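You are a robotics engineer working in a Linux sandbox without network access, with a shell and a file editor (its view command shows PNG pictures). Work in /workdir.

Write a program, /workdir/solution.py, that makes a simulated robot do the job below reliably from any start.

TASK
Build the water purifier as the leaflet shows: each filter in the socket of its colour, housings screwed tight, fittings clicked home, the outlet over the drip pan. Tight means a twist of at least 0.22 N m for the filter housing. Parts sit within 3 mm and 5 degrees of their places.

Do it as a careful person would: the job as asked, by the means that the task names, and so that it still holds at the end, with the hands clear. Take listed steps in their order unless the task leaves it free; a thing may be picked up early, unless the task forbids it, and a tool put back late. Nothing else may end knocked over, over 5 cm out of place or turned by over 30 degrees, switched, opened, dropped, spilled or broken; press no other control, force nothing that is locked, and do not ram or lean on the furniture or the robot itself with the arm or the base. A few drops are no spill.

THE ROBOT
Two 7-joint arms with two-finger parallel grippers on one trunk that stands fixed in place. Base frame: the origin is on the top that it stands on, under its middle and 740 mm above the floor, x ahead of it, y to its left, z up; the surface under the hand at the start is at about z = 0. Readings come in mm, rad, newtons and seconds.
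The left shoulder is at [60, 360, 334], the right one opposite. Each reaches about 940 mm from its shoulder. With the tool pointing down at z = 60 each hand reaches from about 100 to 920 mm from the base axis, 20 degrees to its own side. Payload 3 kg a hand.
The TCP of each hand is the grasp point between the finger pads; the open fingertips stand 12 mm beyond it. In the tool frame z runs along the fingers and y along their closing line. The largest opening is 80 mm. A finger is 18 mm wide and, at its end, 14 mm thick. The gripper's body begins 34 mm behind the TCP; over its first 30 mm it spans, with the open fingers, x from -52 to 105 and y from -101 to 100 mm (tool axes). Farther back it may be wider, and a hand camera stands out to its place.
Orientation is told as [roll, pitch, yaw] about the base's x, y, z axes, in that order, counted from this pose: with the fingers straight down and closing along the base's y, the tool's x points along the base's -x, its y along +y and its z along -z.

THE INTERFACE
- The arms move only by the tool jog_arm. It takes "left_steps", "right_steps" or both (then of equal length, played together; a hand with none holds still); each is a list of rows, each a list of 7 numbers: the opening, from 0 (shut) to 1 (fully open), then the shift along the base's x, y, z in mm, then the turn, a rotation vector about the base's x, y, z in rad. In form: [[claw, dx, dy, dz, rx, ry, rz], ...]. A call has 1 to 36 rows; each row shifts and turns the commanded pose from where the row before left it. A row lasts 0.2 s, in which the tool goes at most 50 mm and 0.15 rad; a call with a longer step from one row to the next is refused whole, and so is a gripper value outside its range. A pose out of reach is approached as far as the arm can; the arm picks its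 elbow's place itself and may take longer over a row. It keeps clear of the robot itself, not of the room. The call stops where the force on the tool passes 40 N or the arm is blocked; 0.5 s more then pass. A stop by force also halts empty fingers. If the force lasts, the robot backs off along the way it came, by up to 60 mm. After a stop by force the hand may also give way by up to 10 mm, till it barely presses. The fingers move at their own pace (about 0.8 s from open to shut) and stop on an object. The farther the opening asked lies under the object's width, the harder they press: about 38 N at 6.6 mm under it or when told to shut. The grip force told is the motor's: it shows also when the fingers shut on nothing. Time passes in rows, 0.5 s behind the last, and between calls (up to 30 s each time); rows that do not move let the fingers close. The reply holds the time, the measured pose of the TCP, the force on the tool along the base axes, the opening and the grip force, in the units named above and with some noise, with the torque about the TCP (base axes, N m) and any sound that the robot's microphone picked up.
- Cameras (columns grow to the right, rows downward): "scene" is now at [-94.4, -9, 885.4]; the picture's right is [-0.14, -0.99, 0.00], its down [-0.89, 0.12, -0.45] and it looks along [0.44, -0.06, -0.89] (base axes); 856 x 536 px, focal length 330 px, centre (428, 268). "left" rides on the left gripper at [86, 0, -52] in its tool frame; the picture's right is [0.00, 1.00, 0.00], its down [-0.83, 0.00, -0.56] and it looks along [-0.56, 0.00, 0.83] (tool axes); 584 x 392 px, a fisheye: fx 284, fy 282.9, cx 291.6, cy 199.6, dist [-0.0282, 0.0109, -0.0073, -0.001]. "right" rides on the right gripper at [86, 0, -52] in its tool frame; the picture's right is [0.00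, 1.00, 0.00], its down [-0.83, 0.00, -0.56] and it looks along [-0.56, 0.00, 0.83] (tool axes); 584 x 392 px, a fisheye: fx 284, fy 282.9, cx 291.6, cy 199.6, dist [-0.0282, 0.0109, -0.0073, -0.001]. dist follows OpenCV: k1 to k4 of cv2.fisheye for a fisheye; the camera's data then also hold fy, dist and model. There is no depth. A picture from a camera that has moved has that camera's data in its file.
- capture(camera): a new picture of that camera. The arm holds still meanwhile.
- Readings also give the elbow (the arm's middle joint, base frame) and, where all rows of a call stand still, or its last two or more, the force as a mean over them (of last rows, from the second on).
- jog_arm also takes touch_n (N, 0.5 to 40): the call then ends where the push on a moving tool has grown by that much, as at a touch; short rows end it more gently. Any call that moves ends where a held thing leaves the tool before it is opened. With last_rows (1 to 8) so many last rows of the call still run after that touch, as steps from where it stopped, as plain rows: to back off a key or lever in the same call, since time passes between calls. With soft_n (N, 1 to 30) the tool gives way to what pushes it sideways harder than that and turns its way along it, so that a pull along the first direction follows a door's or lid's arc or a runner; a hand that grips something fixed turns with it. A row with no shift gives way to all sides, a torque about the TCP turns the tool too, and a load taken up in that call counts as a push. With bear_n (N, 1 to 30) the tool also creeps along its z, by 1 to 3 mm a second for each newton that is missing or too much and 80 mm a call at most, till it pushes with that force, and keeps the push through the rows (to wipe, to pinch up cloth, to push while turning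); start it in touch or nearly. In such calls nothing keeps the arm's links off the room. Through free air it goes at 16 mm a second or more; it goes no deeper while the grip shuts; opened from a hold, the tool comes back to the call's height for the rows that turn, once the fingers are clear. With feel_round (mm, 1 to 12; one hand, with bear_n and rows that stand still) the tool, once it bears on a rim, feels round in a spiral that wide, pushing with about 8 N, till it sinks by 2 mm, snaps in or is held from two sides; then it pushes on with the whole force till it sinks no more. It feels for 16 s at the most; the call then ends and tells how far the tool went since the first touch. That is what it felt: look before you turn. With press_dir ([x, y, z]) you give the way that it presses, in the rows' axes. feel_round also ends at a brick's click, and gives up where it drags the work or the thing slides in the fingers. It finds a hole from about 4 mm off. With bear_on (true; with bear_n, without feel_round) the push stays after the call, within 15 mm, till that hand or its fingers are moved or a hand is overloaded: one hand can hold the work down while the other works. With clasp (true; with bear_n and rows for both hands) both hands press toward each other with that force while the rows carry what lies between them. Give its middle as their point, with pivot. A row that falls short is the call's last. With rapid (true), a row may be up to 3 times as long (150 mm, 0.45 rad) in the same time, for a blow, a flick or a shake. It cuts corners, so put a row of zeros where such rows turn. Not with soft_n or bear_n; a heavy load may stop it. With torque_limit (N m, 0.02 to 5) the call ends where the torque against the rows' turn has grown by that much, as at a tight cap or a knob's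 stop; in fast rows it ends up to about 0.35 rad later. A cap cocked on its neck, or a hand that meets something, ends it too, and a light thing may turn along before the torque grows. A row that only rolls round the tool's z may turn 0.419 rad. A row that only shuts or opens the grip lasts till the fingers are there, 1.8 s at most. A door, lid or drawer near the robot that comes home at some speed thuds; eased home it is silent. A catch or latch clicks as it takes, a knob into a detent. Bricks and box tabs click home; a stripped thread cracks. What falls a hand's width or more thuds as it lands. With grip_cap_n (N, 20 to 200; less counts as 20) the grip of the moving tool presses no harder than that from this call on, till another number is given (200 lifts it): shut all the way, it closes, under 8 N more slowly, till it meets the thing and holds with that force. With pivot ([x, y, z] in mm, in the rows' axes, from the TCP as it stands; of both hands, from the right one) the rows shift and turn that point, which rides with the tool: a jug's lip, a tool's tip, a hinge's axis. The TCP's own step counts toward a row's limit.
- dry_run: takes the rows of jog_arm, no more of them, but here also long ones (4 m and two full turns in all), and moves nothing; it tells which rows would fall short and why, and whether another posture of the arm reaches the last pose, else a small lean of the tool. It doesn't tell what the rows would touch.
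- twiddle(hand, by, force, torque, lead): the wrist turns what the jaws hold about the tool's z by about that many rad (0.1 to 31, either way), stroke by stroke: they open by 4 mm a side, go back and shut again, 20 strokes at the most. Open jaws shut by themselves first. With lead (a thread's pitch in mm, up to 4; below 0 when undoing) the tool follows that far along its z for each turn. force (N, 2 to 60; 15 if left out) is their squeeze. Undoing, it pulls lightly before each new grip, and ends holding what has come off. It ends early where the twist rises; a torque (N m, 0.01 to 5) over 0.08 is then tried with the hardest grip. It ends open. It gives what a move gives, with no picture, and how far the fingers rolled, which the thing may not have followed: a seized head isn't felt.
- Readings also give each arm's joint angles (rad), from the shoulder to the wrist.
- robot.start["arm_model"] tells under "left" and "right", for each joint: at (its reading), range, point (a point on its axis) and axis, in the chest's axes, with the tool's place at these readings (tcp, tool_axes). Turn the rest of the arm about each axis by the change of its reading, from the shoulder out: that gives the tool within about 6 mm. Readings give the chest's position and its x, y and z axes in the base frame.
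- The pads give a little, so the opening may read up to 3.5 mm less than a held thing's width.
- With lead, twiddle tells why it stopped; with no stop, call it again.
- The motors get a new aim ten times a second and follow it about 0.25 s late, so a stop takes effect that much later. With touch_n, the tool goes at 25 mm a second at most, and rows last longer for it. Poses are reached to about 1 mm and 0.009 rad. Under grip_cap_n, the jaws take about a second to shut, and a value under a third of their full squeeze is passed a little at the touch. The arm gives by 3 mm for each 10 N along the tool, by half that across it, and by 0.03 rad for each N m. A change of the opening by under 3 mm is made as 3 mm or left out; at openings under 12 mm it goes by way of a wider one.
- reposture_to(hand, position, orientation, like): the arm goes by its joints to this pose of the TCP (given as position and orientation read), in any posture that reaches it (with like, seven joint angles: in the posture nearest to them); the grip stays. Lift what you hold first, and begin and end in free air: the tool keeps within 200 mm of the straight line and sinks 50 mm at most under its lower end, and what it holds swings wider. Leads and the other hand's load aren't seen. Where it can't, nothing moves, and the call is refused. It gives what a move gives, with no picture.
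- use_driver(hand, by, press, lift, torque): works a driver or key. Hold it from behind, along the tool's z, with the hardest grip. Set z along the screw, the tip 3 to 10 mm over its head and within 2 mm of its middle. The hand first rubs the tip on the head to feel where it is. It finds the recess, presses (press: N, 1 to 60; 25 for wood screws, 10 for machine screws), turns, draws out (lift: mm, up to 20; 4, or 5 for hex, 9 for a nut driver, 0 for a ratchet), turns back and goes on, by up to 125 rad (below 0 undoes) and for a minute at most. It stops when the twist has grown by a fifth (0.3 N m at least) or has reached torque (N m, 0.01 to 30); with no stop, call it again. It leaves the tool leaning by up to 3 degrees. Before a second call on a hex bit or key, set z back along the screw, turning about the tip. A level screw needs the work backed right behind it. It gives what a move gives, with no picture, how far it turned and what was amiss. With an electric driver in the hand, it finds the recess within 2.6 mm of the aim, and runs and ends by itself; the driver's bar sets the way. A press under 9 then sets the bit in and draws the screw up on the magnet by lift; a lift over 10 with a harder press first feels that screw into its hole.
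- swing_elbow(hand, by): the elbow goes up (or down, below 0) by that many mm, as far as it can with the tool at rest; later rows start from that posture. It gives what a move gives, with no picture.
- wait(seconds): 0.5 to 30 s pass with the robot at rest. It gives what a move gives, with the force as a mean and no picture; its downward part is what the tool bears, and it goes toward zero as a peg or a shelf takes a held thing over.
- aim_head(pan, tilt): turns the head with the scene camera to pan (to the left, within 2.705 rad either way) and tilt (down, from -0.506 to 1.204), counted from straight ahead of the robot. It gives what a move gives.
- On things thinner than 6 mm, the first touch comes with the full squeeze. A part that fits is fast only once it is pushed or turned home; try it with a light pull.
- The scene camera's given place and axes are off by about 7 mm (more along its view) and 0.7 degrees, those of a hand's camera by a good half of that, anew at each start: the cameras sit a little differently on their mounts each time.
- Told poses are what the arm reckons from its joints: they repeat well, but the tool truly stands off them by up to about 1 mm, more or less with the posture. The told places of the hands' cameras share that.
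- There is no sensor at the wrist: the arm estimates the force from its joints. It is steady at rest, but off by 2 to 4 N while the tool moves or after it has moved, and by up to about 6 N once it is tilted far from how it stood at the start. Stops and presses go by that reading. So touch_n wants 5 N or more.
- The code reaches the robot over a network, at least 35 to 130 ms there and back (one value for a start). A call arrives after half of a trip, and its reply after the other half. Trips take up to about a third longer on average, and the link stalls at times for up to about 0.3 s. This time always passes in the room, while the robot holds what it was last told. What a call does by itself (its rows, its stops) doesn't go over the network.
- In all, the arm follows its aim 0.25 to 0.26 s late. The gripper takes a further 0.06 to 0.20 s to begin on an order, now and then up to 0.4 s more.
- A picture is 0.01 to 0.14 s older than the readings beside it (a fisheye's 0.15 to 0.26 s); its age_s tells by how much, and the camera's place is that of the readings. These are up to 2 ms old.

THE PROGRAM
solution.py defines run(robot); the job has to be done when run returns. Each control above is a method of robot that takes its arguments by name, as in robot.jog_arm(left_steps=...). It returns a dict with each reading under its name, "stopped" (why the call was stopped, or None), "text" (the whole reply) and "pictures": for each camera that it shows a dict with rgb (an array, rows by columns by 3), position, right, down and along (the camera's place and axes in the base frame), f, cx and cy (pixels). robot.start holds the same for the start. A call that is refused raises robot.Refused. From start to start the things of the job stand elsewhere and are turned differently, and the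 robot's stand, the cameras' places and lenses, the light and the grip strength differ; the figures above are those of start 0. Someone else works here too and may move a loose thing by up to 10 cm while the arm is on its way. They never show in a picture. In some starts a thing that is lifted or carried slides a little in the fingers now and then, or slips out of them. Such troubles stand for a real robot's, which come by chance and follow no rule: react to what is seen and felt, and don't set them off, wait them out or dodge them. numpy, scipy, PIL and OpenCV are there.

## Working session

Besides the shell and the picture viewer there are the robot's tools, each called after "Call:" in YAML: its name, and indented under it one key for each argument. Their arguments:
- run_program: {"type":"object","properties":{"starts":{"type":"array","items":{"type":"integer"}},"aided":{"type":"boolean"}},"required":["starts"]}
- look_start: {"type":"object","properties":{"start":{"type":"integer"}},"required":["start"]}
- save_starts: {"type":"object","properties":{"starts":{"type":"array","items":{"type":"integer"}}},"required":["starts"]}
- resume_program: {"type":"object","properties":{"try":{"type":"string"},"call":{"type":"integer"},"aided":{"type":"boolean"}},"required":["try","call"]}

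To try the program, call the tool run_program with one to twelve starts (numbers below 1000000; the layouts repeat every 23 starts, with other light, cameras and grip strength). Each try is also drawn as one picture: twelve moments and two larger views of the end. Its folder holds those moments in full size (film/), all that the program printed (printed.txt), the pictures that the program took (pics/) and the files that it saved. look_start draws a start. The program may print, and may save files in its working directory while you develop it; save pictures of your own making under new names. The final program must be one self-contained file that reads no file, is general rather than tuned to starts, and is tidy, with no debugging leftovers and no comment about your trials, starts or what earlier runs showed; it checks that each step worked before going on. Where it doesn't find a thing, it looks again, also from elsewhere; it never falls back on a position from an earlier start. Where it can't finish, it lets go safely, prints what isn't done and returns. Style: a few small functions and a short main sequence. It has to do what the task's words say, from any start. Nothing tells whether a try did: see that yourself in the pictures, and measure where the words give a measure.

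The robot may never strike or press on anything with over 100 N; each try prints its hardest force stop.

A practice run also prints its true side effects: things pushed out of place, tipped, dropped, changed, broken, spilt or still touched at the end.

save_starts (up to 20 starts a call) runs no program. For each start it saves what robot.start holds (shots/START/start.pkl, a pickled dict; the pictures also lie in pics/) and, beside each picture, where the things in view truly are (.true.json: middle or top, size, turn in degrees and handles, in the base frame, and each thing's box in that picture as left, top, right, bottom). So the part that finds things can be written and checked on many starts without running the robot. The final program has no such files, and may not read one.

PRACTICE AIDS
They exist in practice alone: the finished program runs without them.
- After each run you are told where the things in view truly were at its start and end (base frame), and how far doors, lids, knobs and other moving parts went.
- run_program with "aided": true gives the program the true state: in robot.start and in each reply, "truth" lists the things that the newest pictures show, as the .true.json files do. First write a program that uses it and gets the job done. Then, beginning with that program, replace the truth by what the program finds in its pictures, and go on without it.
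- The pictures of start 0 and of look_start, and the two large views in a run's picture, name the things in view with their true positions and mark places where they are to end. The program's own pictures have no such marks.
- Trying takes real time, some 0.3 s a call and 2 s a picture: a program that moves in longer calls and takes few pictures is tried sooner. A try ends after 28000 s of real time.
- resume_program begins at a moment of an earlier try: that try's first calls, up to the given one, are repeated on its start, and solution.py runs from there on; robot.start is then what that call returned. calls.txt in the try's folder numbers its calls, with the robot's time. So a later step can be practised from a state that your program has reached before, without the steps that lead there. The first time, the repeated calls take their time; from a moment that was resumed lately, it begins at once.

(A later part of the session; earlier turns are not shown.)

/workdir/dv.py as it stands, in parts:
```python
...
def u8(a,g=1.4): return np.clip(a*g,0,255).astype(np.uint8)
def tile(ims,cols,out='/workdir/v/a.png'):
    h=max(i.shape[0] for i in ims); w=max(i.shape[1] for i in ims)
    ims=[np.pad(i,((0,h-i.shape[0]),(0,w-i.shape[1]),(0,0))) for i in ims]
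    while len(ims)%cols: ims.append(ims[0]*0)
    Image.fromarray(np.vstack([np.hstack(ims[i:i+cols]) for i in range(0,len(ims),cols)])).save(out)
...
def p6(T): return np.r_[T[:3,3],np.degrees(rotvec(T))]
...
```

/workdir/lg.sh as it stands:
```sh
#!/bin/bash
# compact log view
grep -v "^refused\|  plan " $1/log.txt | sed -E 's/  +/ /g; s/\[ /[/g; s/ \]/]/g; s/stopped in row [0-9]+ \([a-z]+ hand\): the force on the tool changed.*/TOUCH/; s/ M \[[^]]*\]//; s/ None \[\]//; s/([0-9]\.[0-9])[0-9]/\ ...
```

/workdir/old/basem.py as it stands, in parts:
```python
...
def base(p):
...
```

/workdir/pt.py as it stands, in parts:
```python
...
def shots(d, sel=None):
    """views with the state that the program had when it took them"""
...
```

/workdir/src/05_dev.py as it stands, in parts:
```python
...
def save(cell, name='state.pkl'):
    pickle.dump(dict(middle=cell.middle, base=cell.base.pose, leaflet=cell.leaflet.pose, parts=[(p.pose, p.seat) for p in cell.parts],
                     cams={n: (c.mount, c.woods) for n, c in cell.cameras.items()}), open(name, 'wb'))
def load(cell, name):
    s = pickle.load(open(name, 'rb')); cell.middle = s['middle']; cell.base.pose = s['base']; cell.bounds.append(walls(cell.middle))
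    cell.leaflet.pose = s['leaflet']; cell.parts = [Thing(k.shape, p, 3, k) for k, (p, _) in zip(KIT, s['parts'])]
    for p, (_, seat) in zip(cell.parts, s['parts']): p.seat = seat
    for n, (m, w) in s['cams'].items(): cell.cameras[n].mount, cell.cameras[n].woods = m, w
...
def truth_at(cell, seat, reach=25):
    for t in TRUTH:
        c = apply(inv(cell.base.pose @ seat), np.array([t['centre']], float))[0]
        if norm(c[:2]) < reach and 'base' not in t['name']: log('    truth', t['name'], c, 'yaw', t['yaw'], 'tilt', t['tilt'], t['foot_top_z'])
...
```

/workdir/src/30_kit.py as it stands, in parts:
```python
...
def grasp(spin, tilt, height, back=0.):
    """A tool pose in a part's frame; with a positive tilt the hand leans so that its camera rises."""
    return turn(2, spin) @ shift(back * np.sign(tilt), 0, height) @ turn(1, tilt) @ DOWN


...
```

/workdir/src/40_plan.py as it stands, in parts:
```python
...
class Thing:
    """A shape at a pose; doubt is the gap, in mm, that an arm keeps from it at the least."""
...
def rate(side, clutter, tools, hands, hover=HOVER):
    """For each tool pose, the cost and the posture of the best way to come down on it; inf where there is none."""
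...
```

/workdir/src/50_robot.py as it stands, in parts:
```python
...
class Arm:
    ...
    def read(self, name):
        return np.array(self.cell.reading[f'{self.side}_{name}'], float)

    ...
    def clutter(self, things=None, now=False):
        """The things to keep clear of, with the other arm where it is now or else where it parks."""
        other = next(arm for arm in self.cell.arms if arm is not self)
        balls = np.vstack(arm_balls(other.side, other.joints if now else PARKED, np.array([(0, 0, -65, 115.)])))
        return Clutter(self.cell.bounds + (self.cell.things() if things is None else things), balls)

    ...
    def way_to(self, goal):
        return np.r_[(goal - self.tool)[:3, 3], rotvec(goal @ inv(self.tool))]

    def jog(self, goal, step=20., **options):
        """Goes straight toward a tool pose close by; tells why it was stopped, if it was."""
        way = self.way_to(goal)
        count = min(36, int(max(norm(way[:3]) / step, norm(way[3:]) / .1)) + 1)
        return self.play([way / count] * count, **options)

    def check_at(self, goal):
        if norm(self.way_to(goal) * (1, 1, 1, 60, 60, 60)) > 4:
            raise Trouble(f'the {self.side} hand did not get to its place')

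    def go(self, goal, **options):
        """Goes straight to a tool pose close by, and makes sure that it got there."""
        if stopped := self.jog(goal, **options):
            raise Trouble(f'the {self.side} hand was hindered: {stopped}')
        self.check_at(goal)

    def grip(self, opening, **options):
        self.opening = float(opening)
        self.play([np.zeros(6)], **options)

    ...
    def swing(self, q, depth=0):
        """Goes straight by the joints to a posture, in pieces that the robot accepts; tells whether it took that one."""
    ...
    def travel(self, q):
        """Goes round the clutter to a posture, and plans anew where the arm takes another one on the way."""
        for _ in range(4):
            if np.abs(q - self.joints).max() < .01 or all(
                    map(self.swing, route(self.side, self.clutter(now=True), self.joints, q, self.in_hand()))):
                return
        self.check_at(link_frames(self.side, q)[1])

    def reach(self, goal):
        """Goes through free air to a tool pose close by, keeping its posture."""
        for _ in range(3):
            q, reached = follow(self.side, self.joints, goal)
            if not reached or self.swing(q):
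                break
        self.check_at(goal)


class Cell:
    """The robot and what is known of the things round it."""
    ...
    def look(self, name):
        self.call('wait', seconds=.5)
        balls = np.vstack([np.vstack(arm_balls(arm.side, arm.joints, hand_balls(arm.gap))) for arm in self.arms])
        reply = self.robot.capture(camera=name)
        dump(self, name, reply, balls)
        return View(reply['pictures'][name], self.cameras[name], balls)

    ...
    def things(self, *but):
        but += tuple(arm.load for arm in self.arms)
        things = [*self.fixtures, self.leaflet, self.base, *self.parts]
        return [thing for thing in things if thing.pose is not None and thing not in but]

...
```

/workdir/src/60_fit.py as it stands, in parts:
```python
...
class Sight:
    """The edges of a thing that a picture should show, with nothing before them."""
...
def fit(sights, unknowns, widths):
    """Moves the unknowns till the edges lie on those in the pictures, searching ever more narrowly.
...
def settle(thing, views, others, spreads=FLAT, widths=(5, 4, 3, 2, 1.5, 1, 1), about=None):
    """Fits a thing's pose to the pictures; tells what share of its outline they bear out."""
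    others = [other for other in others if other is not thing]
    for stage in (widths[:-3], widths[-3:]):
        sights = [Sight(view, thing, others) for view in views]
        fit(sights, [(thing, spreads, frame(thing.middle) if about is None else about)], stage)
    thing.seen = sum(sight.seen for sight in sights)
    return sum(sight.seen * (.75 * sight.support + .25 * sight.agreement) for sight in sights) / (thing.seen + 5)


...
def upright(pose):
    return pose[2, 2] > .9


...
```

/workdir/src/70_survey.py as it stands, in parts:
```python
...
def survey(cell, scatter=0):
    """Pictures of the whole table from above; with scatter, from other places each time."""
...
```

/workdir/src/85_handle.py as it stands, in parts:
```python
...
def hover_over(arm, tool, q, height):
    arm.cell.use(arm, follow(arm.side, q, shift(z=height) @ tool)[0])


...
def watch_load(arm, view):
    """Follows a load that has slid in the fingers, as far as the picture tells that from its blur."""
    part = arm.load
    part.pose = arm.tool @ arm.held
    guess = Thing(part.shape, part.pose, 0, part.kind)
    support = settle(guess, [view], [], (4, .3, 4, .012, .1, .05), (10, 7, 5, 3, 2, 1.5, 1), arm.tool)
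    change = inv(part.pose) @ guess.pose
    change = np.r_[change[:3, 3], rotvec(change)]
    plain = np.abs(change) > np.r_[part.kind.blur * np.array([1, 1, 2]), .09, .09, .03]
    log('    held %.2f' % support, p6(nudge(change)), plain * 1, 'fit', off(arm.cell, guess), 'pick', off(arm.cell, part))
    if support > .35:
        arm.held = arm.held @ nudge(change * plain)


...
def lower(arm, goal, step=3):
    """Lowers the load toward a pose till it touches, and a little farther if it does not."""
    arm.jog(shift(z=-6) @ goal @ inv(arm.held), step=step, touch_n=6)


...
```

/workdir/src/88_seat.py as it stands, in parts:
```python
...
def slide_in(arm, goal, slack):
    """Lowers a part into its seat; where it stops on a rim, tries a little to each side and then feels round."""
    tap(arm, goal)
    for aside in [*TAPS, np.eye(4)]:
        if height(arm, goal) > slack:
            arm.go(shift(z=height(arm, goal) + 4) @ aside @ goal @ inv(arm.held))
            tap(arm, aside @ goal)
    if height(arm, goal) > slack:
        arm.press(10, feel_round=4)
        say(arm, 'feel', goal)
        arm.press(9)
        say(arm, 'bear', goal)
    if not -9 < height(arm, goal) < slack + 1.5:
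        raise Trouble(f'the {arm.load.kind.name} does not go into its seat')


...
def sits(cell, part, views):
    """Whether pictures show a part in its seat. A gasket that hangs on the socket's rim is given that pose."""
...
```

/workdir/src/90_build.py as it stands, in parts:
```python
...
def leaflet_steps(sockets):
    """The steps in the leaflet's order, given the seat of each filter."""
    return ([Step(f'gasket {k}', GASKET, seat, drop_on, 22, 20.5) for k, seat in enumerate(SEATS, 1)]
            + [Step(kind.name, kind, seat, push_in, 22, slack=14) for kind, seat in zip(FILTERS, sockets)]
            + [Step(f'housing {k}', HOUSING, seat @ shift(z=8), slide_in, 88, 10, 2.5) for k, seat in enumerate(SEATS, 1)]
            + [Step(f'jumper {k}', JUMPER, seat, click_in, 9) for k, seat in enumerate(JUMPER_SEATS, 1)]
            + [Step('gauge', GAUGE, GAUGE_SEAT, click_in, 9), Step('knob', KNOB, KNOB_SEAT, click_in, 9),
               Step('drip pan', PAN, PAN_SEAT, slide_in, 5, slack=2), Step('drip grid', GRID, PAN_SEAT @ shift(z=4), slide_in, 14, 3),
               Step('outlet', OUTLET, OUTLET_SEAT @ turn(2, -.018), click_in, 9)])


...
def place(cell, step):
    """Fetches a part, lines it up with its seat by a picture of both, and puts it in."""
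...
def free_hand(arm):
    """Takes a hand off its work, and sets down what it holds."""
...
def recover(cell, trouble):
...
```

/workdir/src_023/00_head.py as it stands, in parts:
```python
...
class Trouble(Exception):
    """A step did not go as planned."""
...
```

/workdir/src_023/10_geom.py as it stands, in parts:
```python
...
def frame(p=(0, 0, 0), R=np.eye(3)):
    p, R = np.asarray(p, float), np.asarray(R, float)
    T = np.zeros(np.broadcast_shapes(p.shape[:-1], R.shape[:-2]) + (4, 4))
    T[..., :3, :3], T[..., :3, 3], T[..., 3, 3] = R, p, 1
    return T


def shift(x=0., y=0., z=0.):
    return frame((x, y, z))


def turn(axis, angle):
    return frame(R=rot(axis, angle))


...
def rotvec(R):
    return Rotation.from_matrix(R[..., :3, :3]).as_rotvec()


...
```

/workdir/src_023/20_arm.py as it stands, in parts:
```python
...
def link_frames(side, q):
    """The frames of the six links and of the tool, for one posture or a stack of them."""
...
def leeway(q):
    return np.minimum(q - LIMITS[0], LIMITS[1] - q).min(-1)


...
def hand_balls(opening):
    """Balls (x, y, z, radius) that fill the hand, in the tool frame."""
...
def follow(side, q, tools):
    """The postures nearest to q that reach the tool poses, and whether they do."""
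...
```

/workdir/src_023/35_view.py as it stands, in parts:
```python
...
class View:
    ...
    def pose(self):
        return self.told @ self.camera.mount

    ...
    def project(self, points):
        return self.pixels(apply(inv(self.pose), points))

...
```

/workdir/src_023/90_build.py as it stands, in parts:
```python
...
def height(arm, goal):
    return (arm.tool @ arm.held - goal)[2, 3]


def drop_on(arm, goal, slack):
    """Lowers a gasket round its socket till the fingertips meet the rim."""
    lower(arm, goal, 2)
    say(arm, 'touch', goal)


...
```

```bash
cd /workdir; cat pt.py; cat dev.py; cat > t41.py <<'E'
from pt import *
import glob
d='runs/025_start5'
for f in sorted(glob.glob(d+'/p*.pkl')):
    p=pickle.load(open(f,'rb')); r=p['reading']
    if abs(r['time']-326)<1.5 or abs(r['time']-412)<1.5:
        q=np.array(r['right_joint angles']); print(f,r['time'],q, leeway(q))
        T=link_frames('right',q)[1]
        for dz in (20,40,60,90):
            q2,ok=follow('right',q,shift(z=-dz)@T); print(dz,q2,ok,leeway(q2))
E
python t41.py
```

```text
from dv import *
def at(d, times):
    """views nearest before the given times"""
    s=pickle.load(open(d+'/state.pkl','rb')); cams={n:Camera() for n in('left','right','scene')}
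    for n,(m,w) in s['cams'].items(): cams[n].mount,cams[n].woods=m,w
    F=sorted(glob.glob(d+'/p[0-9]*.pkl'))
    idx=d+'/times.json'
    if not os.path.exists(idx): json.dump([pickle.load(open(f,'rb'))['reading']['time'] for f in F],open(idx,'w'))
    T=np.array(json.load(open(idx))); V=[]
    for t in times:
        k=np.flatnonzero(T<=t+.6)[-1]; r=pickle.load(open(F[k],'rb'))
        v=View(r['reply']['pictures'][r['name']],cams[r['name']],r['balls']); v.r=r; v.name=r['name']; v.truth=r['reply'].get('truth'); v.k=k+1; v.t=T[k]
        if v.name!='scene': v.tool=frame(r['reading'][v.name+'_position'],Rotation.from_euler('xyz',r['reading'][v.name+'_orientation']).as_matrix())@DOWN
        V.append(v)
    return V,s
def show(V,cols=3,crop=None,scale=1):
    ims=[]
    for v in V:
        im=u8(v.rgb,1.2)
        if crop: im=im[crop[1]:crop[3],crop[0]:crop[2]]
        im=cv2.resize(im,None,fx=scale,fy=scale,interpolation=cv2.INTER_CUBIC if scale>1 else cv2.INTER_AREA).copy()
        cv2.putText(im,'%d t%.0f'%(v.k,v.t),(4,14),0,.5,(255,255,0),1); ims.append(im)
    tile(ims,cols)

def shots(d, sel=None):
    """views with the state that the program had when it took them"""
    for k,f in enumerate(sorted(glob.glob(d+'/p[0-9]*.pkl')),1):
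        if sel is not None and not callable(sel) and k not in sel: continue
        r=pickle.load(open(f,'rb'))
        if callable(sel) and not sel(r): continue
        cam=Camera(); cam.mount,cam.woods=r['cams'][r['name']]
        v=View(r['reply']['pictures'][r['name']],cam,r['balls']); v.r=r; v.name=r['name']; v.truth=r['reply'].get('truth'); v.k=k; v.t=r['reading']['time']; v.tag=' '.join(r['tag'])
        if v.name!='scene': v.tool=frame(r['reading'][v.name+'_position'],Rotation.from_euler('xyz',r['reading'][v.name+'_orientation']).as_matrix())@DOWN
        v.parts=[Thing(kd.shape,p,3,kd) for kd,(p,_) in zip(KIT,r['parts'])]
        for p,(_,seat) in zip(v.parts,r['parts']): p.seat=seat
        v.base=Thing(BASE,r['base'],1.5); v.load=None
        if v.name in r['loads']: i,v.held,v.hold=r['loads'][v.name]; v.load=v.parts[i]; v.load.pose=v.tool@v.held
        yield v
import glob
for _f in sorted(glob.glob('/workdir/src/*.py')): exec(compile(open(_f).read(),_f,'exec'))
import pickle
from PIL import Image
np.set_printoptions(precision=2,suppress=True,linewidth=200)
runs/025_start5/p038.pkl 326.1 [ 1.02  1.06  0.43  0.94  0.28  1.44 -2.  ] 0.6620000000000001
20 [ 1.03  1.09  0.42  0.95  0.28  1.42 -2.01] True 0.6355376655715641
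40 [ 1.03  1.12  0.42  0.94  0.27  1.4  -2.03] True 0.6056897766563991
60 [ 1.04  1.15  0.41  0.93  0.27  1.38 -2.04] True 0.5724100464087105
90 [ 1.05  1.21  0.41  0.9   0.27  1.36 -2.06] True 0.5155758156879733
runs/025_start5/p045.pkl 411.9 [ 1.01  1.13  0.51  0.85  0.18  1.5  -1.99] 0.6000000000000001
20 [ 1.01  1.15  0.5   0.86  0.18  1.48 -2.  ] True 0.5745720264968242
40 [ 1.02  1.18  0.5   0.85  0.17  1.46 -2.01] True 0.5451897236185883
60 [ 1.02  1.22  0.49  0.84  0.17  1.44 -2.03] True 0.5117525949777431
90 [ 1.04  1.27  0.49  0.8   0.16  1.42 -2.04] True 0.4530419784943971
```

```bash
cd /workdir; cat > t41.py <<'E'
from pt import *
d='runs/025_start5'
for v in shots(d,[38,45]):
    part=v.parts[6]; before=part.pose
    g=Thing(part.shape,before,0,part.kind)
    s=settle(g,[v],[p for p in v.parts if p is not part and p.pose is not None]+[v.base],widths=WIDE)
    print(s,p6(inv(before)@g.pose), p6(before))
    q=np.array(v.r['reading']['right_joint angles'])
    tool=v.tool; ch=g.pose@inv(before)
    for dz in (30,63,90):
        q2,ok=follow('right',q,ch@shift(z=-dz)@tool); print(dz,q2,ok,leeway(q2))
E
python t41.py
```

```text
0.6924335258299535 [-1.46  0.04  0.05  0.   -0.01 17.75] [181.7  371.18   0.07  -0.02   0.     4.24]
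30 [ 0.96  1.28  0.76  0.75 -0.16  1.67 -2.1 ] False 0.45156037581297426
63 [ 1.02  1.25  0.56  0.79  0.    1.6  -2.18] False 0.4798101378361106
90 [ 1.03  1.27  0.53  0.81  0.02  1.56 -2.21] False 0.46173819264978766
0.5655733084572184 [ 0.2   0.2   0.03  0.01 -0.01 13.71] [180.24 371.12   0.12  -0.02  -0.    21.99]
30 [ 0.96  1.24  0.71  0.81 -0.1   1.62 -2.09] False 0.48966850079518176
63 [ 0.97  1.27  0.68  0.81 -0.09  1.58 -2.12] False 0.45559572114871405
90 [ 1.03  1.27  0.55  0.8   0.01  1.55 -2.18] False 0.452980269684117
```

```bash
cd /workdir; for d in runs/02[1-5]_start*; do n=$(grep -c '  take' $d/log.txt 2>/dev/null); m=$(grep -c 'slipped out' $d/log.txt 2>/dev/null); echo "$d takes $n slips $m"; done; for d in runs/02[3-5]_start*; do ./lg.sh $d 230 | grep -B4 -A3 'slipped out' | grep -v 'gap \| sight \|true \[' | sed "s|^|${d#runs/} |"; done | cut -c1-230
```

```text
runs/021_start2 takes 3 slips 0
runs/022_start2 takes 0 slips 0
runs/023_start0 takes 28 slips 0
runs/023_start2 takes 23 slips 0
runs/023_start5 takes 34 slips 1
runs/024_start0 takes 1 slips 0
runs/024_start2 takes 1 slips 0
runs/024_start5 takes 0 slips 1
runs/025_start27 takes 12 slips 0
runs/025_start29 takes 12 slips 1
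runs/025_start34 takes 27 slips 3
runs/025_start39 takes 28 slips 0
runs/025_start43 takes 12 slips 0
runs/025_start5 takes 29 slips 1
023_start5  take drip pan right t2018 grasp 2 w 71 lean 15 hover 90 open 80
023_start5  * jog_arm t2031 stopped in row 4 (right hand): the held thing left the tool; the commanded pose is now the measured one []
023_start5 !! the drip pan slipped out of the fingers t2031
023_start5  search 190 [('drip pan', array([306., -38., -0., 0., -0., -1.]))]
023_start5 STEP drip pan t2049
023_start5  take drip pan right t2049 grasp 0 w 71 lean 0 hover 90 open 80
024_start5  * jog_arm t230 stopped in row 4 (left hand): the held thing left the tool; the commanded pose is now the measured one []
024_start5 !! the jumper slipped out of the fingers
024_start5  search 190 [('jumper', array([212., 611., 0., 0., -0., 9.]))]
025_start29  take gasket right t78 grasp 2 w 4.8 lean 15 hover 90 open 19.8
025_start29  * jog_arm t120 stopped in row 4 (right hand): the held thing left the tool; the commanded pose is now the measured one []
025_start29 !! the gasket slipped out of the fingers t120
025_start29  refind base 0.9 [0.1 -0.0 -0.0 0.0 -0.0 0.0]
025_start29  search 190 [('gasket', array([385., 232., 0., 0., 0., -0.]))]
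025_start34  take gasket left t224 grasp 10 w 4.8 lean 15 hover 90 open 19.8
025_start34  * reposture_to t242 stopped (left hand): the held thing left the tool; the commanded pose is now the measured one ['heard: thud']
025_start34 !! the gasket slipped out of the fingers t242
025_start34  refind base 0.9 [0.1 -0.0 -0.0 0.0 -0.0 0.0]
025_start34  search 190 [('gasket', array([383., 586., 0., 0., 0., 0.]))]
025_start34 --
025_start34  take jumper left t1414 grasp 14 w 57 lean 20 hover 90 open 72
025_start34  * jog_arm t1438 stopped in row 4 (left hand): the held thing left the tool; the commanded pose is now the measured one []
025_start34 !! the jumper slipped out of the fingers t1438
025_start34  refind base 0.9 [0.0 0.2 -0.0 0. -0. -0.]
025_start34  search 190 [('jumper', array([444., 410., 10., 84., -43., -42.]))]
025_start34 --
025_start34  take jumper right t1706 grasp 0 w 57 lean 0 hover 90 open 72
025_start34  * reposture_to t1728 stopped (right hand): the held thing left the tool; the commanded pose is now the measured one []
025_start34 !! the jumper slipped out of the fingers t1728
025_start34  refind base 0.9 [0.0 -0.0 -0.0 -0. 0.0 -0.0]
025_start34  search 190 [('jumper', None)]
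025_start5  take housing left t950 grasp 12 w 57 lean 14 hover 90 open 72
025_start5  * jog_arm t972 stopped in row 4 (left hand): the held thing left the tool; the commanded pose is now the measured one []
025_start5 !! the housing slipped out of the fingers t972
025_start5  refind base 0.9 [-0.1 -0.3 -0.0 0. 0. -0.0]
025_start5  search 190 [('housing', array([346., 588., 27., 76., -54., -56.]))]
```

```bash
cd /workdir; cp -r src src_025; python - <<'E'
import re
def sub(f,a,b):
    s=open(f).read(); assert s.count(a)==1,(f,a,s.count(a)); open(f,'w').write(s.replace(a,b))
sub('src/60_fit.py','''    others = [other for other in others if other is not thing]
    for stage in (widths[:-3], widths[-3:]):
        sights = [Sight(view, thing, others) for view in views]
        fit(sights, [(thing, spreads, frame(thing.middle) if about is None else about)], stage)
''','''    others, before = [other for other in others if other is not thing], thing.pose
    for stage in (widths[:-3], widths[-3:]):
        sights = [Sight(view, thing, others) for view in views]
        fit(sights, [(thing, spreads, frame(thing.middle) if about is None else about)], stage)
    if thing.kind and thing.kind.alike is ALL_ROUND:
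        thing.pose = thing.pose @ turn(2, -rotvec(inv(before) @ thing.pose)[2])
''')
sub('src/50_robot.py','''            if not reached or self.swing(q):
                break
        self.check_at(goal)''','''            if reached and self.swing(q):
                return
        self.go(goal, touch_n=15)''')
sub('src/50_robot.py','''            raise Trouble(f'the {self.side} hand did not get to its place')''','''            log('    missed by', self.way_to(goal))
            raise Trouble(f'the {self.side} hand did not get to its place')''')
sub('src/88_seat.py','''            arm.go(shift(z=height(arm, goal) + 4) @ aside @ goal @ inv(arm.held))
''','''            arm.jog(shift(z=5) @ arm.tool)
            say(arm, 'up', goal)
            arm.jog(shift(z=height(arm, goal)) @ aside @ goal @ inv(arm.held))
''')
sub('src/88_seat.py','''def drop_on(arm, goal, slack):
    """Lowers a gasket round its socket till the fingertips meet the rim."""
    lower(arm, goal, 2)
    say(arm, 'touch', goal)
''','''def hook_on(arm, goal, slack):
    """Hooks the low side of the tilted gasket round its socket, draws it against the wall and lowers the rest."""
    tool = goal @ inv(arm.held)
    low = np.cross(tool[:3, 1], (0, 0, 1))
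    low *= np.sign(low @ (tool[:3, 2] - .1 * tool[:3, 0]))
    ring = frame(goal[:3, 3], rot(2, np.arctan2(low[1], low[0])))
    for x, z, tilt in ((4, 12, .25), (4, 3.5, .25), (-2.5, 3.5, .25), (-2.5, -4, -.05)):
        arm.jog(ring @ shift(x, 0, z) @ turn(1, tilt) @ inv(ring) @ tool, step=2, touch_n=6 if z < 0 else 15)
        say(arm, 'hook', ring @ shift(x, 0, z) @ turn(1, tilt) @ inv(ring) @ goal)
''')
sub('src/90_build.py','drop_on, 22','hook_on, 22')
sub('src/85_handle.py','''    support = settle(guess, [view], [], (4, .3, 4, .012, .1, .05), (10, 7, 5, 3, 2, 1.5, 1), arm.tool)
''','''    spreads = (4, 3, 4, .1, .1, .05) if part.kind is GASKET else (4, .3, 4, .012, .1, .05)
    support = settle(guess, [view], [], spreads, (10, 7, 5, 3, 2, 1.5, 1), arm.tool)
''')
sub('src/85_handle.py','''    plain = np.abs(change) > np.r_[part.kind.blur * np.array([1, 1, 2]), .09, .09, .03]
''','''    plain = np.abs(change) > np.r_[part.kind.blur * np.array([1, 1, 2]), .09, .09, .03] * (part.kind is not GASKET)
''')
E
cat > solution.py <<'E'
import sys; sys.path.insert(0,'/workdir')
import dev
from dev import *
rng=np.random.default_rng()
def resume(robot):
    S=os.getcwd().split('start')[-1]
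    cell=Cell(robot); load(cell,f'/workdir/runs/025_start{S}/survey.pkl')
    for arm in cell.arms:
        x,y,z=arm.tool[:3,3]; arm.jog(shift(min(0,560-x),0,max(0,450-z))@arm.tool,step=40)
    for arm in cell.arms: arm.travel(PARKED)
    return cell
def wrong(arm,goal,slack):
    a=rng.uniform(0,6.28); e=1.3*np.array([np.cos(a),np.sin(a),0]); tool=goal@inv(arm.held)
    log('    error in tool', (inv(tool)[:3,:3]@e).round(1))
    hook_on(arm,frame(e)@goal,slack)
def over(cell,tools,opening,things,hover=45):
    rated=[rate(a.side,a.clutter(things),tools,hand_balls(opening),hover) for a in cell.arms]
    s=np.argmin([c.min()+.5*(a is not cell.active) for a,(c,_) in zip(cell.arms,rated)]); arm,(c,q)=cell.arms[s],rated[s]; k=c.argmin()
    if np.isinf(c[k]): raise Trouble('no way')
    arm.grip(opening); hover_over(arm,tools[k],q[k],hover); return arm,tools[k],k
def unseat(cell,part):
    seat=cell.base.pose@part.seat; part.pose=seat
    arm,tool,k=over(cell,seat@ALL_ROUND@grasp(0,0,14.5),70,cell.things(part))
    arm.go(tool,touch_n=8); arm.grip(55,grip_cap_n=20); arm.go(shift(z=30)@tool,step=8)
    a=rng.uniform(0,6.28); e=shift(3*np.cos(a),3*np.sin(a))
    arm.jog(e@shift(z=26)@tool); arm.grip(70); arm.jog(shift(z=50)@arm.tool)
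def wipe(cell,part):
    seat=cell.base.pose@part.seat; n=part.pose[:3,2]
    F=frame(seat[:3,3],rot(2,np.arctan2(-n[1],-n[0])))
    tools=F@shift(-2,0,22+2+12)@turn(2,[QUARTER,-QUARTER])@DOWN
    arm,tool,k=over(cell,tools,0,cell.things(part))
    arm.go(tool,touch_n=8)
    arm.jog(F@shift(12,0,0)@inv(F)@tool,step=3,touch_n=8); say2(arm,F)
    arm.jog(F@shift(4,0,0)@inv(F)@tool); arm.jog(shift(z=60)@arm.tool); arm.grip(20)
def say2(arm,F): log('    at',p6(inv(F)@arm.tool)[:3],'F',inv(F)[:3,:3]@arm.read('force'),(cell_stop(arm) or '')[:30])
def cell_stop(arm): return arm.cell.reading['stopped']
def state(cell,part,tag):
    v=[cell.look(cell.active.side)]; ok=sits(cell,part,v); log('  STATE',tag,ok,'tilt %.0f'%np.degrees(np.arccos(part.pose[2,2].clip(-1,1)))); truth_at(cell,part.seat,20); return ok
def run(robot):
    cell=resume(robot); steps=leaflet_steps(SEATS)[:4]
    for st in steps:
        st.put_in=wrong
        for _ in range(3):
            try:
                log('STEP',st.name); place(cell,st); state(cell,st.part,'hook'); break
            except Trouble as t:
                log('!!',t); recover(cell,t)
    for st in steps:
        part=st.part
        try:
            if not part or not upright(part.pose) or part.pose[2,2]<.99: pass
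            else:
                unseat(cell,part)
                if state(cell,part,'unseat'): continue
            if part.pose[2,2]<.99:
                wipe(cell,part); state(cell,part,'wipe')
        except Trouble as t:
            log('!!',t); free_hand(cell.active)
    save(cell)
    for arm in cell.arms: arm.travel(PARKED)
E
python -c "import solution"
```

```text
(no output)
```

Call:
run_program:
  starts: [5,34,29,39,27,43]
  aided: true

```text
start 5: the program ran to its end; ended at 320 s after 216 calls; force stops 0; side effects: none; picture: runs/026_start5/film.png
truly, at the start (base frame, mm): purifier base middle [335.0, 250.0, 31.0], turned -90.0 degrees; gasket middle [118.0, 467.0, 4.0], turned 131.0 degrees; sediment filter middle [184.0, 18.0, 48.0], turned -79.0 degrees; gasket middle [97.0, 134.0, 4.0], turned -117.0 degrees; carbon filter middle [383.0, 647.0, 48.0], turned 162.0 degrees; gasket middle [413.0, 764.0, 4.0], turned 101.0 degrees; membrane filter middle [183.0, 371.0, 48.0], turned -113.0 degrees; gasket middle [138.0, -122.0, 4.0], turned 11.0 degrees; mineral filter middle [317.0, -317.0, 48.0], turned -131.0 degrees; drip pan middle [306.0, -33.0, 9.0], turned 0.0 degrees; drip grid middle [492.0, 270.0, 10.0], turned 109.0 degrees; filter housing middle [304.0, 548.0, 29.0], turned 16.0 degrees; filter housing middle [509.0, 146.0, 29.0], turned 9.0 degrees; filter housing middle [562.0, 554.0, 29.0], turned 152.0 degrees; filter housing middle [420.0, -94.0, 29.0], turned -13.0 degrees; pressure gauge middle [225.0, -56.0, 13.0], turned 57.0 degrees
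truly, at the end (base frame, mm): purifier base middle [335.0, 250.0, 31.0], turned -90.0 degrees; gasket middle [388.0, 115.0, 59.0], turned 79.0 degrees; sediment filter middle [184.0, 18.0, 48.0], turned -79.0 degrees; gasket middle [387.0, 205.0, 59.0], turned -41.0 degrees; carbon filter middle [383.0, 647.0, 48.0], turned 162.0 degrees; gasket middle [387.0, 385.0, 44.0], turned 43.0 degrees; membrane filter middle [183.0, 371.0, 48.0], turned -113.0 degrees; gasket middle [387.0, 295.0, 44.0], turned 41.0 degrees; mineral filter middle [317.0, -317.0, 48.0], turned -131.0 degrees; drip pan middle [306.0, -33.0, 9.0], turned 0.0 degrees; drip grid middle [492.0, 270.0, 10.0], turned 109.0 degrees; filter housing middle [304.0, 548.0, 29.0], turned 16.0 degrees; filter housing middle [509.0, 146.0, 29.0], turned 9.0 degrees; filter housing middle [562.0, 554.0, 29.0], turned 152.0 degrees; filter housing middle [420.0, -94.0, 29.0], turned -13.0 degrees; pressure gauge middle [225.0, -56.0, 13.0], turned 57.0 degrees

start 34: the program ran to its end; ended at 192 s after 134 calls; force stops 0; side effects: none; picture: runs/026_start34/film.png
truly, at the start (base frame, mm): purifier base middle [335.0, 150.0, 31.0], turned -90.0 degrees; gasket middle [153.0, 244.0, 4.0], turned 131.0 degrees; sediment filter middle [498.0, -34.0, 48.0], turned 88.0 degrees; gasket middle [174.0, -84.0, 4.0], turned -17.0 degrees; carbon filter middle [522.0, 299.0, 48.0], turned -50.0 degrees; gasket middle [362.0, 589.0, 4.0], turned -40.0 degrees; membrane filter middle [416.0, 472.0, 48.0], turned 49.0 degrees; gasket middle [121.0, -176.0, 4.0], turned 122.0 degrees; mineral filter middle [210.0, -283.0, 48.0], turned -100.0 degrees; drip pan middle [527.0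, -113.0, 9.0], turned 1.0 degrees; drip grid middle [583.0, 461.0, 10.0], turned 134.0 degrees; filter housing middle [263.0, 451.0, 29.0], turned 14.0 degrees; filter housing middle [418.0, -102.0, 29.0], turned 85.0 degrees; filter housing middle [239.0, 545.0, 29.0], turned -1.0 degrees; filter housing middle [473.0, -232.0, 29.0], turned 117.0 degrees; pressure gauge middle [336.0, -174.0, 13.0], turned 34.0 degrees
truly, at the end (base frame, mm): purifier base middle [335.0, 150.0, 31.0], turned -90.0 degrees; gasket middle [387.0, 15.0, 44.0], turned 77.0 degrees; sediment filter middle [498.0, -34.0, 48.0], turned 88.0 degrees; gasket middle [392.0, 283.0, 59.0], turned 27.0 degrees; carbon filter middle [522.0, 299.0, 48.0], turned -50.0 degrees; gasket middle [389.0, 194.0, 59.0], turned -92.0 degrees; membrane filter middle [416.0, 472.0, 48.0], turned 49.0 degrees; gasket middle [387.0, 106.0, 44.0], turned 103.0 degrees; mineral filter middle [210.0, -283.0, 48.0], turned -100.0 degrees; drip pan middle [527.0, -113.0, 9.0], turned 1.0 degrees; drip grid middle [583.0, 461.0, 10.0], turned 134.0 degrees; filter housing middle [263.0, 451.0, 29.0], turned 14.0 degrees; filter housing middle [418.0, -102.0, 29.0], turned 85.0 degrees; filter housing middle [239.0, 545.0, 29.0], turned -1.0 degrees; filter housing middle [473.0, -232.0, 29.0], turned 117.0 degrees; pressure gauge middle [336.0, -174.0, 13.0], turned 34.0 degrees

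start 29: the program ran to its end; ended at 189 s after 134 calls; force stops 0; side effects: none; picture: runs/026_start29/film.png
truly, at the start (base frame, mm): purifier base middle [345.0, -21.0, 31.0], turned -90.0 degrees; gasket middle [377.0, 234.0, 4.0], turned -77.0 degrees; sediment filter middle [211.0, -330.0, 48.0], turned -86.0 degrees; gasket middle [125.0, -9.0, 4.0], turned -47.0 degrees; carbon filter middle [280.0, 307.0, 48.0], turned 18.0 degrees; gasket middle [468.0, 383.0, 4.0], turned -127.0 degrees; membrane filter middle [498.0, 12.0, 48.0], turned 101.0 degrees; gasket middle [307.0, -320.0, 4.0], turned 39.0 degrees; mineral filter middle [495.0, -61.0, 48.0], turned 86.0 degrees; drip pan middle [587.0, -338.0, 9.0], turned 83.0 degrees; drip grid middle [517.0, 289.0, 10.0], turned -17.0 degrees; filter housing middle [361.0, 398.0, 29.0], turned 121.0 degrees; filter housing middle [452.0, -267.0, 29.0], turned 171.0 degrees; filter housing middle [180.0, 474.0, 29.0], turned -46.0 degrees; filter housing middle [387.0, -432.0, 29.0], turned 111.0 degrees; pressure gauge middle [69.0, -184.0, 13.0], turned -3.0 degrees
truly, at the end (base frame, mm): purifier base middle [344.0, -21.0, 31.0], turned -90.0 degrees; gasket middle [397.0, 113.0, 44.0], turned -71.0 degrees; sediment filter middle [211.0, -330.0, 48.0], turned -86.0 degrees; gasket middle [396.0, -157.0, 44.0], turned -48.0 degrees; carbon filter middle [280.0, 307.0, 48.0], turned 18.0 degrees; gasket middle [397.0, 23.0, 44.0], turned -161.0 degrees; membrane filter middle [498.0, 12.0, 48.0], turned 101.0 degrees; gasket middle [398.0, -68.0, 59.0], turned 30.0 degrees; mineral filter middle [495.0, -61.0, 48.0], turned 86.0 degrees; drip pan middle [587.0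, -338.0, 9.0], turned 83.0 degrees; drip grid middle [517.0, 289.0, 10.0], turned -17.0 degrees; filter housing middle [361.0, 398.0, 29.0], turned 121.0 degrees; filter housing middle [452.0, -267.0, 29.0], turned 171.0 degrees; filter housing middle [387.0, -432.0, 29.0], turned 111.0 degrees; pressure gauge middle [69.0, -184.0, 13.0], turned -3.0 degrees; flow knob middle [496.0, 214.0, 10.0], turned 92.0 degrees

start 39: the program ran to its end; ended at 195 s after 140 calls; force stops 0; side effects: none; picture: runs/026_start39/film.png
truly, at the start (base frame, mm): purifier base middle [335.0, -50.0, 31.0], turned -90.0 degrees; gasket middle [493.0, 130.0, 4.0], turned -135.0 degrees; sediment filter middle [167.0, 1.0, 48.0], turned 128.0 degrees; gasket middle [138.0, -226.0, 4.0], turned 123.0 degrees; carbon filter middle [309.0, 331.0, 48.0], turned -157.0 degrees; gasket middle [340.0, 506.0, 4.0], turned 23.0 degrees; membrane filter middle [107.0, 130.0, 48.0], turned -145.0 degrees; mineral filter middle [425.0, -286.0, 48.0], turned 85.0 degrees; drip pan middle [557.0, -386.0, 9.0], turned 27.0 degrees; drip grid middle [492.0, -83.0, 10.0], turned 110.0 degrees; filter housing middle [208.0, 417.0, 29.0], turned -57.0 degrees; filter housing middle [330.0, -323.0, 29.0], turned -164.0 degrees; filter housing middle [201.0, 239.0, 29.0], turned -167.0 degrees; filter housing middle [276.0, -593.0, 29.0], turned 97.0 degrees; pressure gauge middle [341.0, -462.0, 13.0], turned 164.0 degrees; flow knob middle [483.0, -264.0, 10.0], turned -71.0 degrees
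truly, at the end (base frame, mm): purifier base middle [335.0, -50.0, 31.0], turned -90.0 degrees; gasket middle [388.0, 86.0, 59.0], turned -130.0 degrees; sediment filter middle [167.0, 1.0, 48.0], turned 128.0 degrees; gasket middle [387.0, -95.0, 44.0], turned 172.0 degrees; carbon filter middle [309.0, 331.0, 48.0], turned -157.0 degrees; gasket middle [387.0, -5.0, 44.0], turned -49.0 degrees; membrane filter middle [107.0, 130.0, 48.0], turned -145.0 degrees; gasket middle [387.0, -185.0, 57.0], turned -93.0 degrees; mineral filter middle [425.0, -286.0, 48.0], turned 85.0 degrees; drip pan middle [557.0, -386.0, 9.0], turned 27.0 degrees; drip grid middle [492.0, -83.0, 10.0], turned 110.0 degrees; filter housing middle [208.0, 417.0, 29.0], turned -57.0 degrees; filter housing middle [330.0, -323.0, 29.0], turned -164.0 degrees; filter housing middle [201.0, 239.0, 29.0], turned -167.0 degrees; filter housing middle [276.0, -593.0, 29.0], turned 97.0 degrees; pressure gauge middle [341.0, -462.0, 13.0], turned 164.0 degrees

start 27: the program ran to its end; ended at 228 s after 146 calls; force stops 1, the hardest at 40 N; side effects: none; picture: runs/026_start27/film.png
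truly, at the start (base frame, mm): purifier base middle [330.0, 246.0, 31.0], turned -89.0 degrees; gasket middle [246.0, 776.0, 4.0], turned 65.0 degrees; sediment filter middle [459.0, -132.0, 48.0], turned -170.0 degrees; gasket middle [151.0, 244.0, 4.0], turned 134.0 degrees; carbon filter middle [383.0, 491.0, 48.0], turned 166.0 degrees; gasket middle [338.0, 635.0, 4.0], turned -111.0 degrees; membrane filter middle [451.0, 548.0, 48.0], turned -141.0 degrees; gasket middle [274.0, -36.0, 4.0], turned -178.0 degrees; mineral filter middle [419.0, -188.0, 48.0], turned 94.0 degrees; drip pan middle [505.0, 39.0, 9.0], turned 168.0 degrees; drip grid middle [509.0, 261.0, 10.0], turned 131.0 degrees; filter housing middle [528.0, 491.0, 29.0], turned -93.0 degrees; filter housing middle [502.0, 154.0, 29.0], turned 159.0 degrees; filter housing middle [479.0, 356.0, 29.0], turned -92.0 degrees; filter housing middle [567.0, -154.0, 29.0], turned -57.0 degrees; pressure gauge middle [145.0, 59.0, 13.0], turned -162.0 degrees
truly, at the end (base frame, mm): purifier base middle [329.0, 246.0, 31.0], turned -89.0 degrees; gasket middle [382.0, 201.0, 58.0], turned -40.0 degrees; sediment filter middle [459.0, -132.0, 48.0], turned -170.0 degrees; gasket middle [382.0, 112.0, 59.0], turned 92.0 degrees; carbon filter middle [383.0, 491.0, 48.0], turned 166.0 degrees; gasket middle [382.0, 293.0, 59.0], turned 176.0 degrees; membrane filter middle [451.0, 548.0, 48.0], turned -141.0 degrees; gasket middle [379.0, 382.0, 44.0], turned -126.0 degrees; mineral filter middle [419.0, -188.0, 48.0], turned 94.0 degrees; drip pan middle [505.0, 39.0, 9.0], turned 168.0 degrees; drip grid middle [509.0, 261.0, 10.0], turned 131.0 degrees; filter housing middle [528.0, 491.0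, 29.0], turned -93.0 degrees; filter housing middle [502.0, 154.0, 29.0], turned 159.0 degrees; filter housing middle [479.0, 356.0, 29.0], turned -92.0 degrees; filter housing middle [567.0, -154.0, 29.0], turned -57.0 degrees; pressure gauge middle [145.0, 59.0, 13.0], turned -162.0 degrees

start 43: the program ran to its end; ended at 292 s after 192 calls; force stops 0; side effects: none; picture: runs/026_start43/film.png
truly, at the start (base frame, mm): purifier base middle [345.0, 17.0, 31.0], turned -90.0 degrees; sediment filter middle [598.0, -260.0, 48.0], turned 86.0 degrees; gasket middle [150.0, -28.0, 4.0], turned -133.0 degrees; carbon filter middle [340.0, 282.0, 48.0], turned 91.0 degrees; gasket middle [120.0, 69.0, 4.0], turned 155.0 degrees; membrane filter middle [373.0, 525.0, 48.0], turned 139.0 degrees; gasket middle [373.0, -262.0, 4.0], turned 89.0 degrees; mineral filter middle [129.0, -212.0, 48.0], turned -89.0 degrees; drip pan middle [256.0, -232.0, 9.0], turned 25.0 degrees; drip grid middle [513.0, 256.0, 10.0], turned 26.0 degrees; filter housing middle [252.0, 311.0, 29.0], turned 95.0 degrees; filter housing middle [327.0, -354.0, 29.0], turned -8.0 degrees; filter housing middle [401.0, 439.0, 29.0], turned -22.0 degrees; filter housing middle [218.0, -376.0, 29.0], turned 87.0 degrees; pressure gauge middle [432.0, -460.0, 13.0], turned 88.0 degrees; flow knob middle [492.0, 164.0, 10.0], turned -9.0 degrees
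truly, at the end (base frame, mm): purifier base middle [345.0, 17.0, 31.0], turned -90.0 degrees; gasket middle [399.0, -117.0, 59.0], turned -59.0 degrees; sediment filter middle [598.0, -260.0, 48.0], turned 86.0 degrees; gasket middle [401.0, 61.0, 60.0], turned -103.0 degrees; carbon filter middle [340.0, 282.0, 48.0], turned 91.0 degrees; gasket middle [397.0, -28.0, 59.0], turned 166.0 degrees; membrane filter middle [373.0, 525.0, 48.0], turned 139.0 degrees; gasket middle [401.0, 149.0, 59.0], turned 114.0 degrees; mineral filter middle [129.0, -212.0, 48.0], turned -89.0 degrees; drip pan middle [256.0, -232.0, 9.0], turned 25.0 degrees; drip grid middle [513.0, 256.0, 10.0], turned 26.0 degrees; filter housing middle [252.0, 311.0, 29.0], turned 95.0 degrees; filter housing middle [327.0, -354.0, 29.0], turned -8.0 degrees; filter housing middle [401.0, 439.0, 29.0], turned -22.0 degrees; filter housing middle [218.0, -376.0, 29.0], turned 87.0 degrees; pressure gauge middle [432.0, -460.0, 13.0], turned 88.0 degrees
```

```bash
cd /workdir; for s in 5 34 29 39 27 43; do echo == $s; ./lg.sh runs/026_start$s 140 | grep 'STATE\|truth\|error in\|!!\|  at \| at \[\|take' | sed 's/take gasket//; s/grasp.*lean/lean/; s/hover.*//; s/truth gasket//; s/yaw [-0-9.]* //; s/error in tool/e/' | tr '\n' ' ' | sed -E 's/ (left|right) t/\n\1 t/g; s/STATE (unseat|wipe)/\n   \1/g' ; echo; done
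```

```text
== 5
 
left t7 lean 15  !! the fingers did not close on the gasket  
left t57 lean 15  !! the gasket slipped out of the fingers  
left t105 lean 15   e [-1.1 0.6 -0.4]  STATE hook True tilt 0   [-0.4 -1.0 3.7] tilt 0 [40.0, 48.0]  
left t135 lean 15   e [-0.9 0.9 -0.3]  STATE hook True tilt 0   [-0.4 -0.0 3.6] tilt 0 [40.0, 48.0]  
right t168 lean 15   e [0.6 1.1 0.3]  STATE hook True tilt 0   [0.5 -0.0 3.6] tilt 0 [40.0, 48.0]  
left t206 lean 52   e [0.8 0.3 1.]  STATE hook False tilt 17   [-0.4 0.9 18.5] tilt 14 [46.0, 72.0] !! the left hand was hindered: stopped in row 4 (left hand): the held thing
left the tool; the commanded pose is now the measured one !! the right hand was hindered: stopped in row 4 (right hand): the held thing
left the tool; the commanded pose is now the measured one !! the right hand was hindered: stopped in row 4 (right hand): the held thing
left the tool; the commanded pose is now the measured one  at [9.9 0.1 35.8] F [-2.9 -1.1 -2.9]   
   wipe False tilt 13   [-0.4 0.9 18.5] tilt 14 [46.0, 72.0] 
== 34
 
left t8 lean 15   e [1.2 0.2 0.4]  STATE hook True tilt 0   [0.0 -0.2 4.0] tilt 0 [40.0, 48.0]  
left t40 lean 15   e [-0.2 -1.3 -0.2]  STATE hook False tilt 31   [4.1 2.6 20.0] tilt 32 [35.0, 84.0]  
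left t75 lean 15   e [-1.1 -0.6 -0.4]  STATE hook False tilt 14   [1.1 -0.4 19.9] tilt 15 [46.0, 74.0]  
right t104 lean 22   e [-1.1 -0.5 0.5]  STATE hook True tilt 0   [0.0 -0.5 3.9] tilt 0 [40.0, 48.0] !! the right hand was hindered: stopped in row 4 (right hand): the held thing
left the tool; the commanded pose is now the measured one  at [4.6 -0.1 35.3] F [-0.3 1.1 0.4] stopped in row 4 (right hand):  
   wipe False tilt 22   [1.1 1.6 19.0] tilt 23 [39.0, 78.0]  at [9.4 -0.1 35.8] F [-0.1 -0.2 0.4]   
   wipe True tilt 0   [-0.9 -0.4 3.9] tilt 0 [40.0, 48.0] !! the right hand was hindered: stopped in row 4 (right hand): the held thing
left the tool; the commanded pose is now the measured one 
== 29
 
right t8 lean 15   e [-1.2 -0.4 -0.3]  STATE hook True tilt 0   [0.6 0.5 3.9] tilt 0 [40.0, 48.0]  
left t38 lean 15   e [-0.6 1.1 -0.2]  STATE hook True tilt 0   [-0.3 0.1 3.9] tilt 0 [40.0, 48.0]  
left t76 lean 15   e [-1. 0.8 -0.4]  STATE hook False tilt 33   [2.5 5.7 18.9] tilt 35 [33.0, 86.0]  
right t103 lean 30   e [1.1 -0.4 0.7]  STATE hook True tilt 0   [-0.3 0.3 3.8] tilt 0 [40.0, 48.0] !! the right hand was hindered: stopped in row 4 (right hand): the held thing
left the tool; the commanded pose is now the measured one !! the right hand was hindered: stopped in row 4 (right hand): the held thing
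left the tool; the commanded pose is now the measured one  at [4.4 0.8 35.3] F [-1.5 0.5 -0.2] stopped in row 4 (right hand):  
   wipe False tilt 22   [1.6 2.7 18.9] tilt 23 [40.0, 78.0] !! the right hand was hindered: stopped in row 4 (right hand): the held thing
left the tool; the commanded pose is now the measured one 
== 39
 
left t8 lean 15   e [1. 0.7 0.3]  STATE hook False tilt 18   [-1.0 1.6 18.9] tilt 17 [44.0, 74.0]  
left t37 lean 30   e [0.5 -1.1 0.4]  STATE hook True tilt 0   [-0.0 0.6 3.8] tilt 0 [40.0, 48.0]  
left t67 lean 22   e [1.1 0.5 -0.4]  STATE hook True tilt 0   [-1.0 0.6 3.8] tilt 0 [40.0, 48.0]  
right t96 lean 52   e [-0. -1.3 0.]  STATE hook True tilt 0   [-0.0 0.5 3.7] tilt 0 [40.0, 48.0]  at [5.4 0.3 35.8] F [-3.0 0.2 -1.4] stopped in row 5 (right hand):  
   wipe False tilt 15   [-1.0 1.6 18.9] tilt 16 [46.0, 72.0] !! the right hand was hindered: stopped in row 4 (right hand): the held thing
left the tool; the commanded pose is now the measured one  
   unseat True tilt 0   [-0.0 0.6 3.8] tilt 0 [40.0, 48.0] !! the left hand was hindered: stopped in row 4 (left hand): the held thing
left the tool; the commanded pose is now the measured one 
== 27
 
left t7 lean 30   e [-1.1 -0.4 -0.6]  STATE hook True tilt 0   [0.6 -0.7 3.9] tilt 0 [40.0, 48.0]  
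left t43 lean 15   e [1.1 0.4 0.5]  STATE hook True tilt 0   [-0.3 0.1 3.8] tilt 0 [40.0, 48.0]  
left t76 lean 15   e [0.3 -1.3 0.1]  STATE hook False tilt 11   [0.7 -0.0 17.8] tilt 12 [45.0, 70.0]  
right t110 lean 22   e [0.4 1.2 -0.2]  STATE hook False tilt 15   [-0.3 -1.2 18.7] tilt 15 [47.0, 72.0] !! the left hand was hindered: stopped in row 4 (left hand): the held thing
left the tool; the commanded pose is now the measured one !! the right hand was hindered: stopped in row 4 (right hand): the held thing
left the tool; the commanded pose is now the measured one  at [8.5 -0.2 35.6] F [-3.1 0.4 0.4]   
   wipe False tilt 11   [0.7 -0.0 17.8] tilt 12 [46.0, 69.0]  at [7.0 0.8 35.4] F [-2.7 1.8 -0.2] stopped in row 5 (right hand):  
   wipe False tilt 14   [-0.3 -1.2 18.7] tilt 14 [46.0, 72.0] 
== 43
 
left t10 lean 15   e [-1.2 -0.3 -0.4]  STATE hook False tilt 22   [1.5 1.4 19.0] tilt 23 [40.0, 78.0]  
left t42 lean 15   e [0.6 -1.1 0.1]  STATE hook False tilt 13   [0.5 -0.4 19.] tilt 14 [45.0, 72.0]  
right t71 lean 15  !! the gasket slipped out of the fingers  
right t158 lean 15   e [1.2 0.2 0.5]  STATE hook False tilt 5   [0.2 -0.5 15.9] tilt 8 [47.0, 65.0]  
left t195 lean 52   e [0.3 1.2 0.4]  STATE hook False tilt 26   [-1.7 2.5 18.9] tilt 28 [41.0, 77.0] !! the left hand was hindered: stopped in row 4 (left hand): the held thing
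left the tool; the commanded pose is now the measured one !! the left hand was hindered: stopped in row 4 (left hand): the held thing
left the tool; the commanded pose is now the measured one !! the left hand was hindered: stopped in row 3 (left hand): the held thing
left the tool; the commanded pose is now the measured one  at [3.2 -0.1 35.8] F [-1.9 -1.1 0.] stopped in row 5 (left hand):   
   wipe False tilt 26   [-0.7 1.5 18.9] tilt 27 [42.0, 76.0] 
```

```bash
cd /workdir; cat > t42.py <<'E'
from pt import *
ims=[]
for S in (27,43,34):
    d=f'runs/026_start{S}'
    for v in shots(d):
        if v.load: continue
        for t in v.truth or []:
            if t['name']=='gasket' and t['centre'][2]>50 and norm(np.array(t['centre'])-v.pose[:3,3])<190:
                u=v.project(np.array(t['centre'],float)).astype(int)
                if 60<u[0]<524 and 55<u[1]<337 and (S,round(t['tilt'])) not in [k for k,_ in ims]:
                    im=cv2.resize(u8(v.rgb,1.6)[u[1]-55:u[1]+55,u[0]-60:u[0]+60],None,fx=2.6,fy=2.6,interpolation=cv2.INTER_CUBIC).copy()
                    cv2.putText(im,'%d tilt %d'%(S,t['tilt']),(4,14),0,.5,(255,255,0),1); ims.append(((S,round(t['tilt'])),im))
print(len(ims)); tile([i for _,i in ims[:12]],4)
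E
python t42.py; ./lg.sh runs/026_start43 150 | sed -n 1,16p
```

```text
STEP gasket 1
 take gasket left t10 grasp 10 w 4.8 lean 15 hover 90 open 19.8
 sight gasket [0.8] [-0.6 0.1 0.0] err [0.6 0.7 0.]
 gap 3.6 20.8 [0.1 0.0 -0.2 -0.0 0.1 0.0]
 held 0.8 [0.1 -0.0 -1.3 -2.8 -2. 0.] [1 1 1 1 1 1] fit err [1. -0.3 -1.3] pick err [0.9 -0.5 0.]
 whole 0.8 n25 [0.2 -0.1] true [-0.5 -0.6] 0.1
 close 0.7 [-0.0 -0.0 0.3]
 error in tool [-1.2 -0.3 -0.4]
 hook t34 [-0.2 -0.3 1.5 -0.4 0.1 0.1] F [2.1 1.7 -0.4] gap 4.0
 hook t36 [-0.4 -0.0 -0.6 0.2 0.1 -0.1] F [0.6 1.7 2.8] gap 4.0
 hook t37 [-2.7 0.4 -0.0 -0.2 0.3 -0.2] F [-5.9 2.8 1.5] gap 3.6
 hook t39 [-1.9 0.0 4.3 -0.2 -6.7 -0.2] F [1.5 0.7 1.] gap 3.6 TOUCH
 sits 0.4 [2.5 4.1 0.7 0.2 0.1 0.]
 hangs 0.8
 STATE hook False tilt 22
 truth gasket [1.5 1.4 19.0] yaw 114.0 tilt 23 [40.0, 78.0]Traceback (most recent call last):
  File "/workdir/t42.py", line 10, in <module>
    if 60<u[0]<524 and 55<u[1]<337 and (S,round(t['tilt'])) not in [k for k,_ in ims]:
       ^^^^^^^^^^^
ValueError: The truth value of an array with more than one element is ambiguous. Use a.any() or a.all()
```

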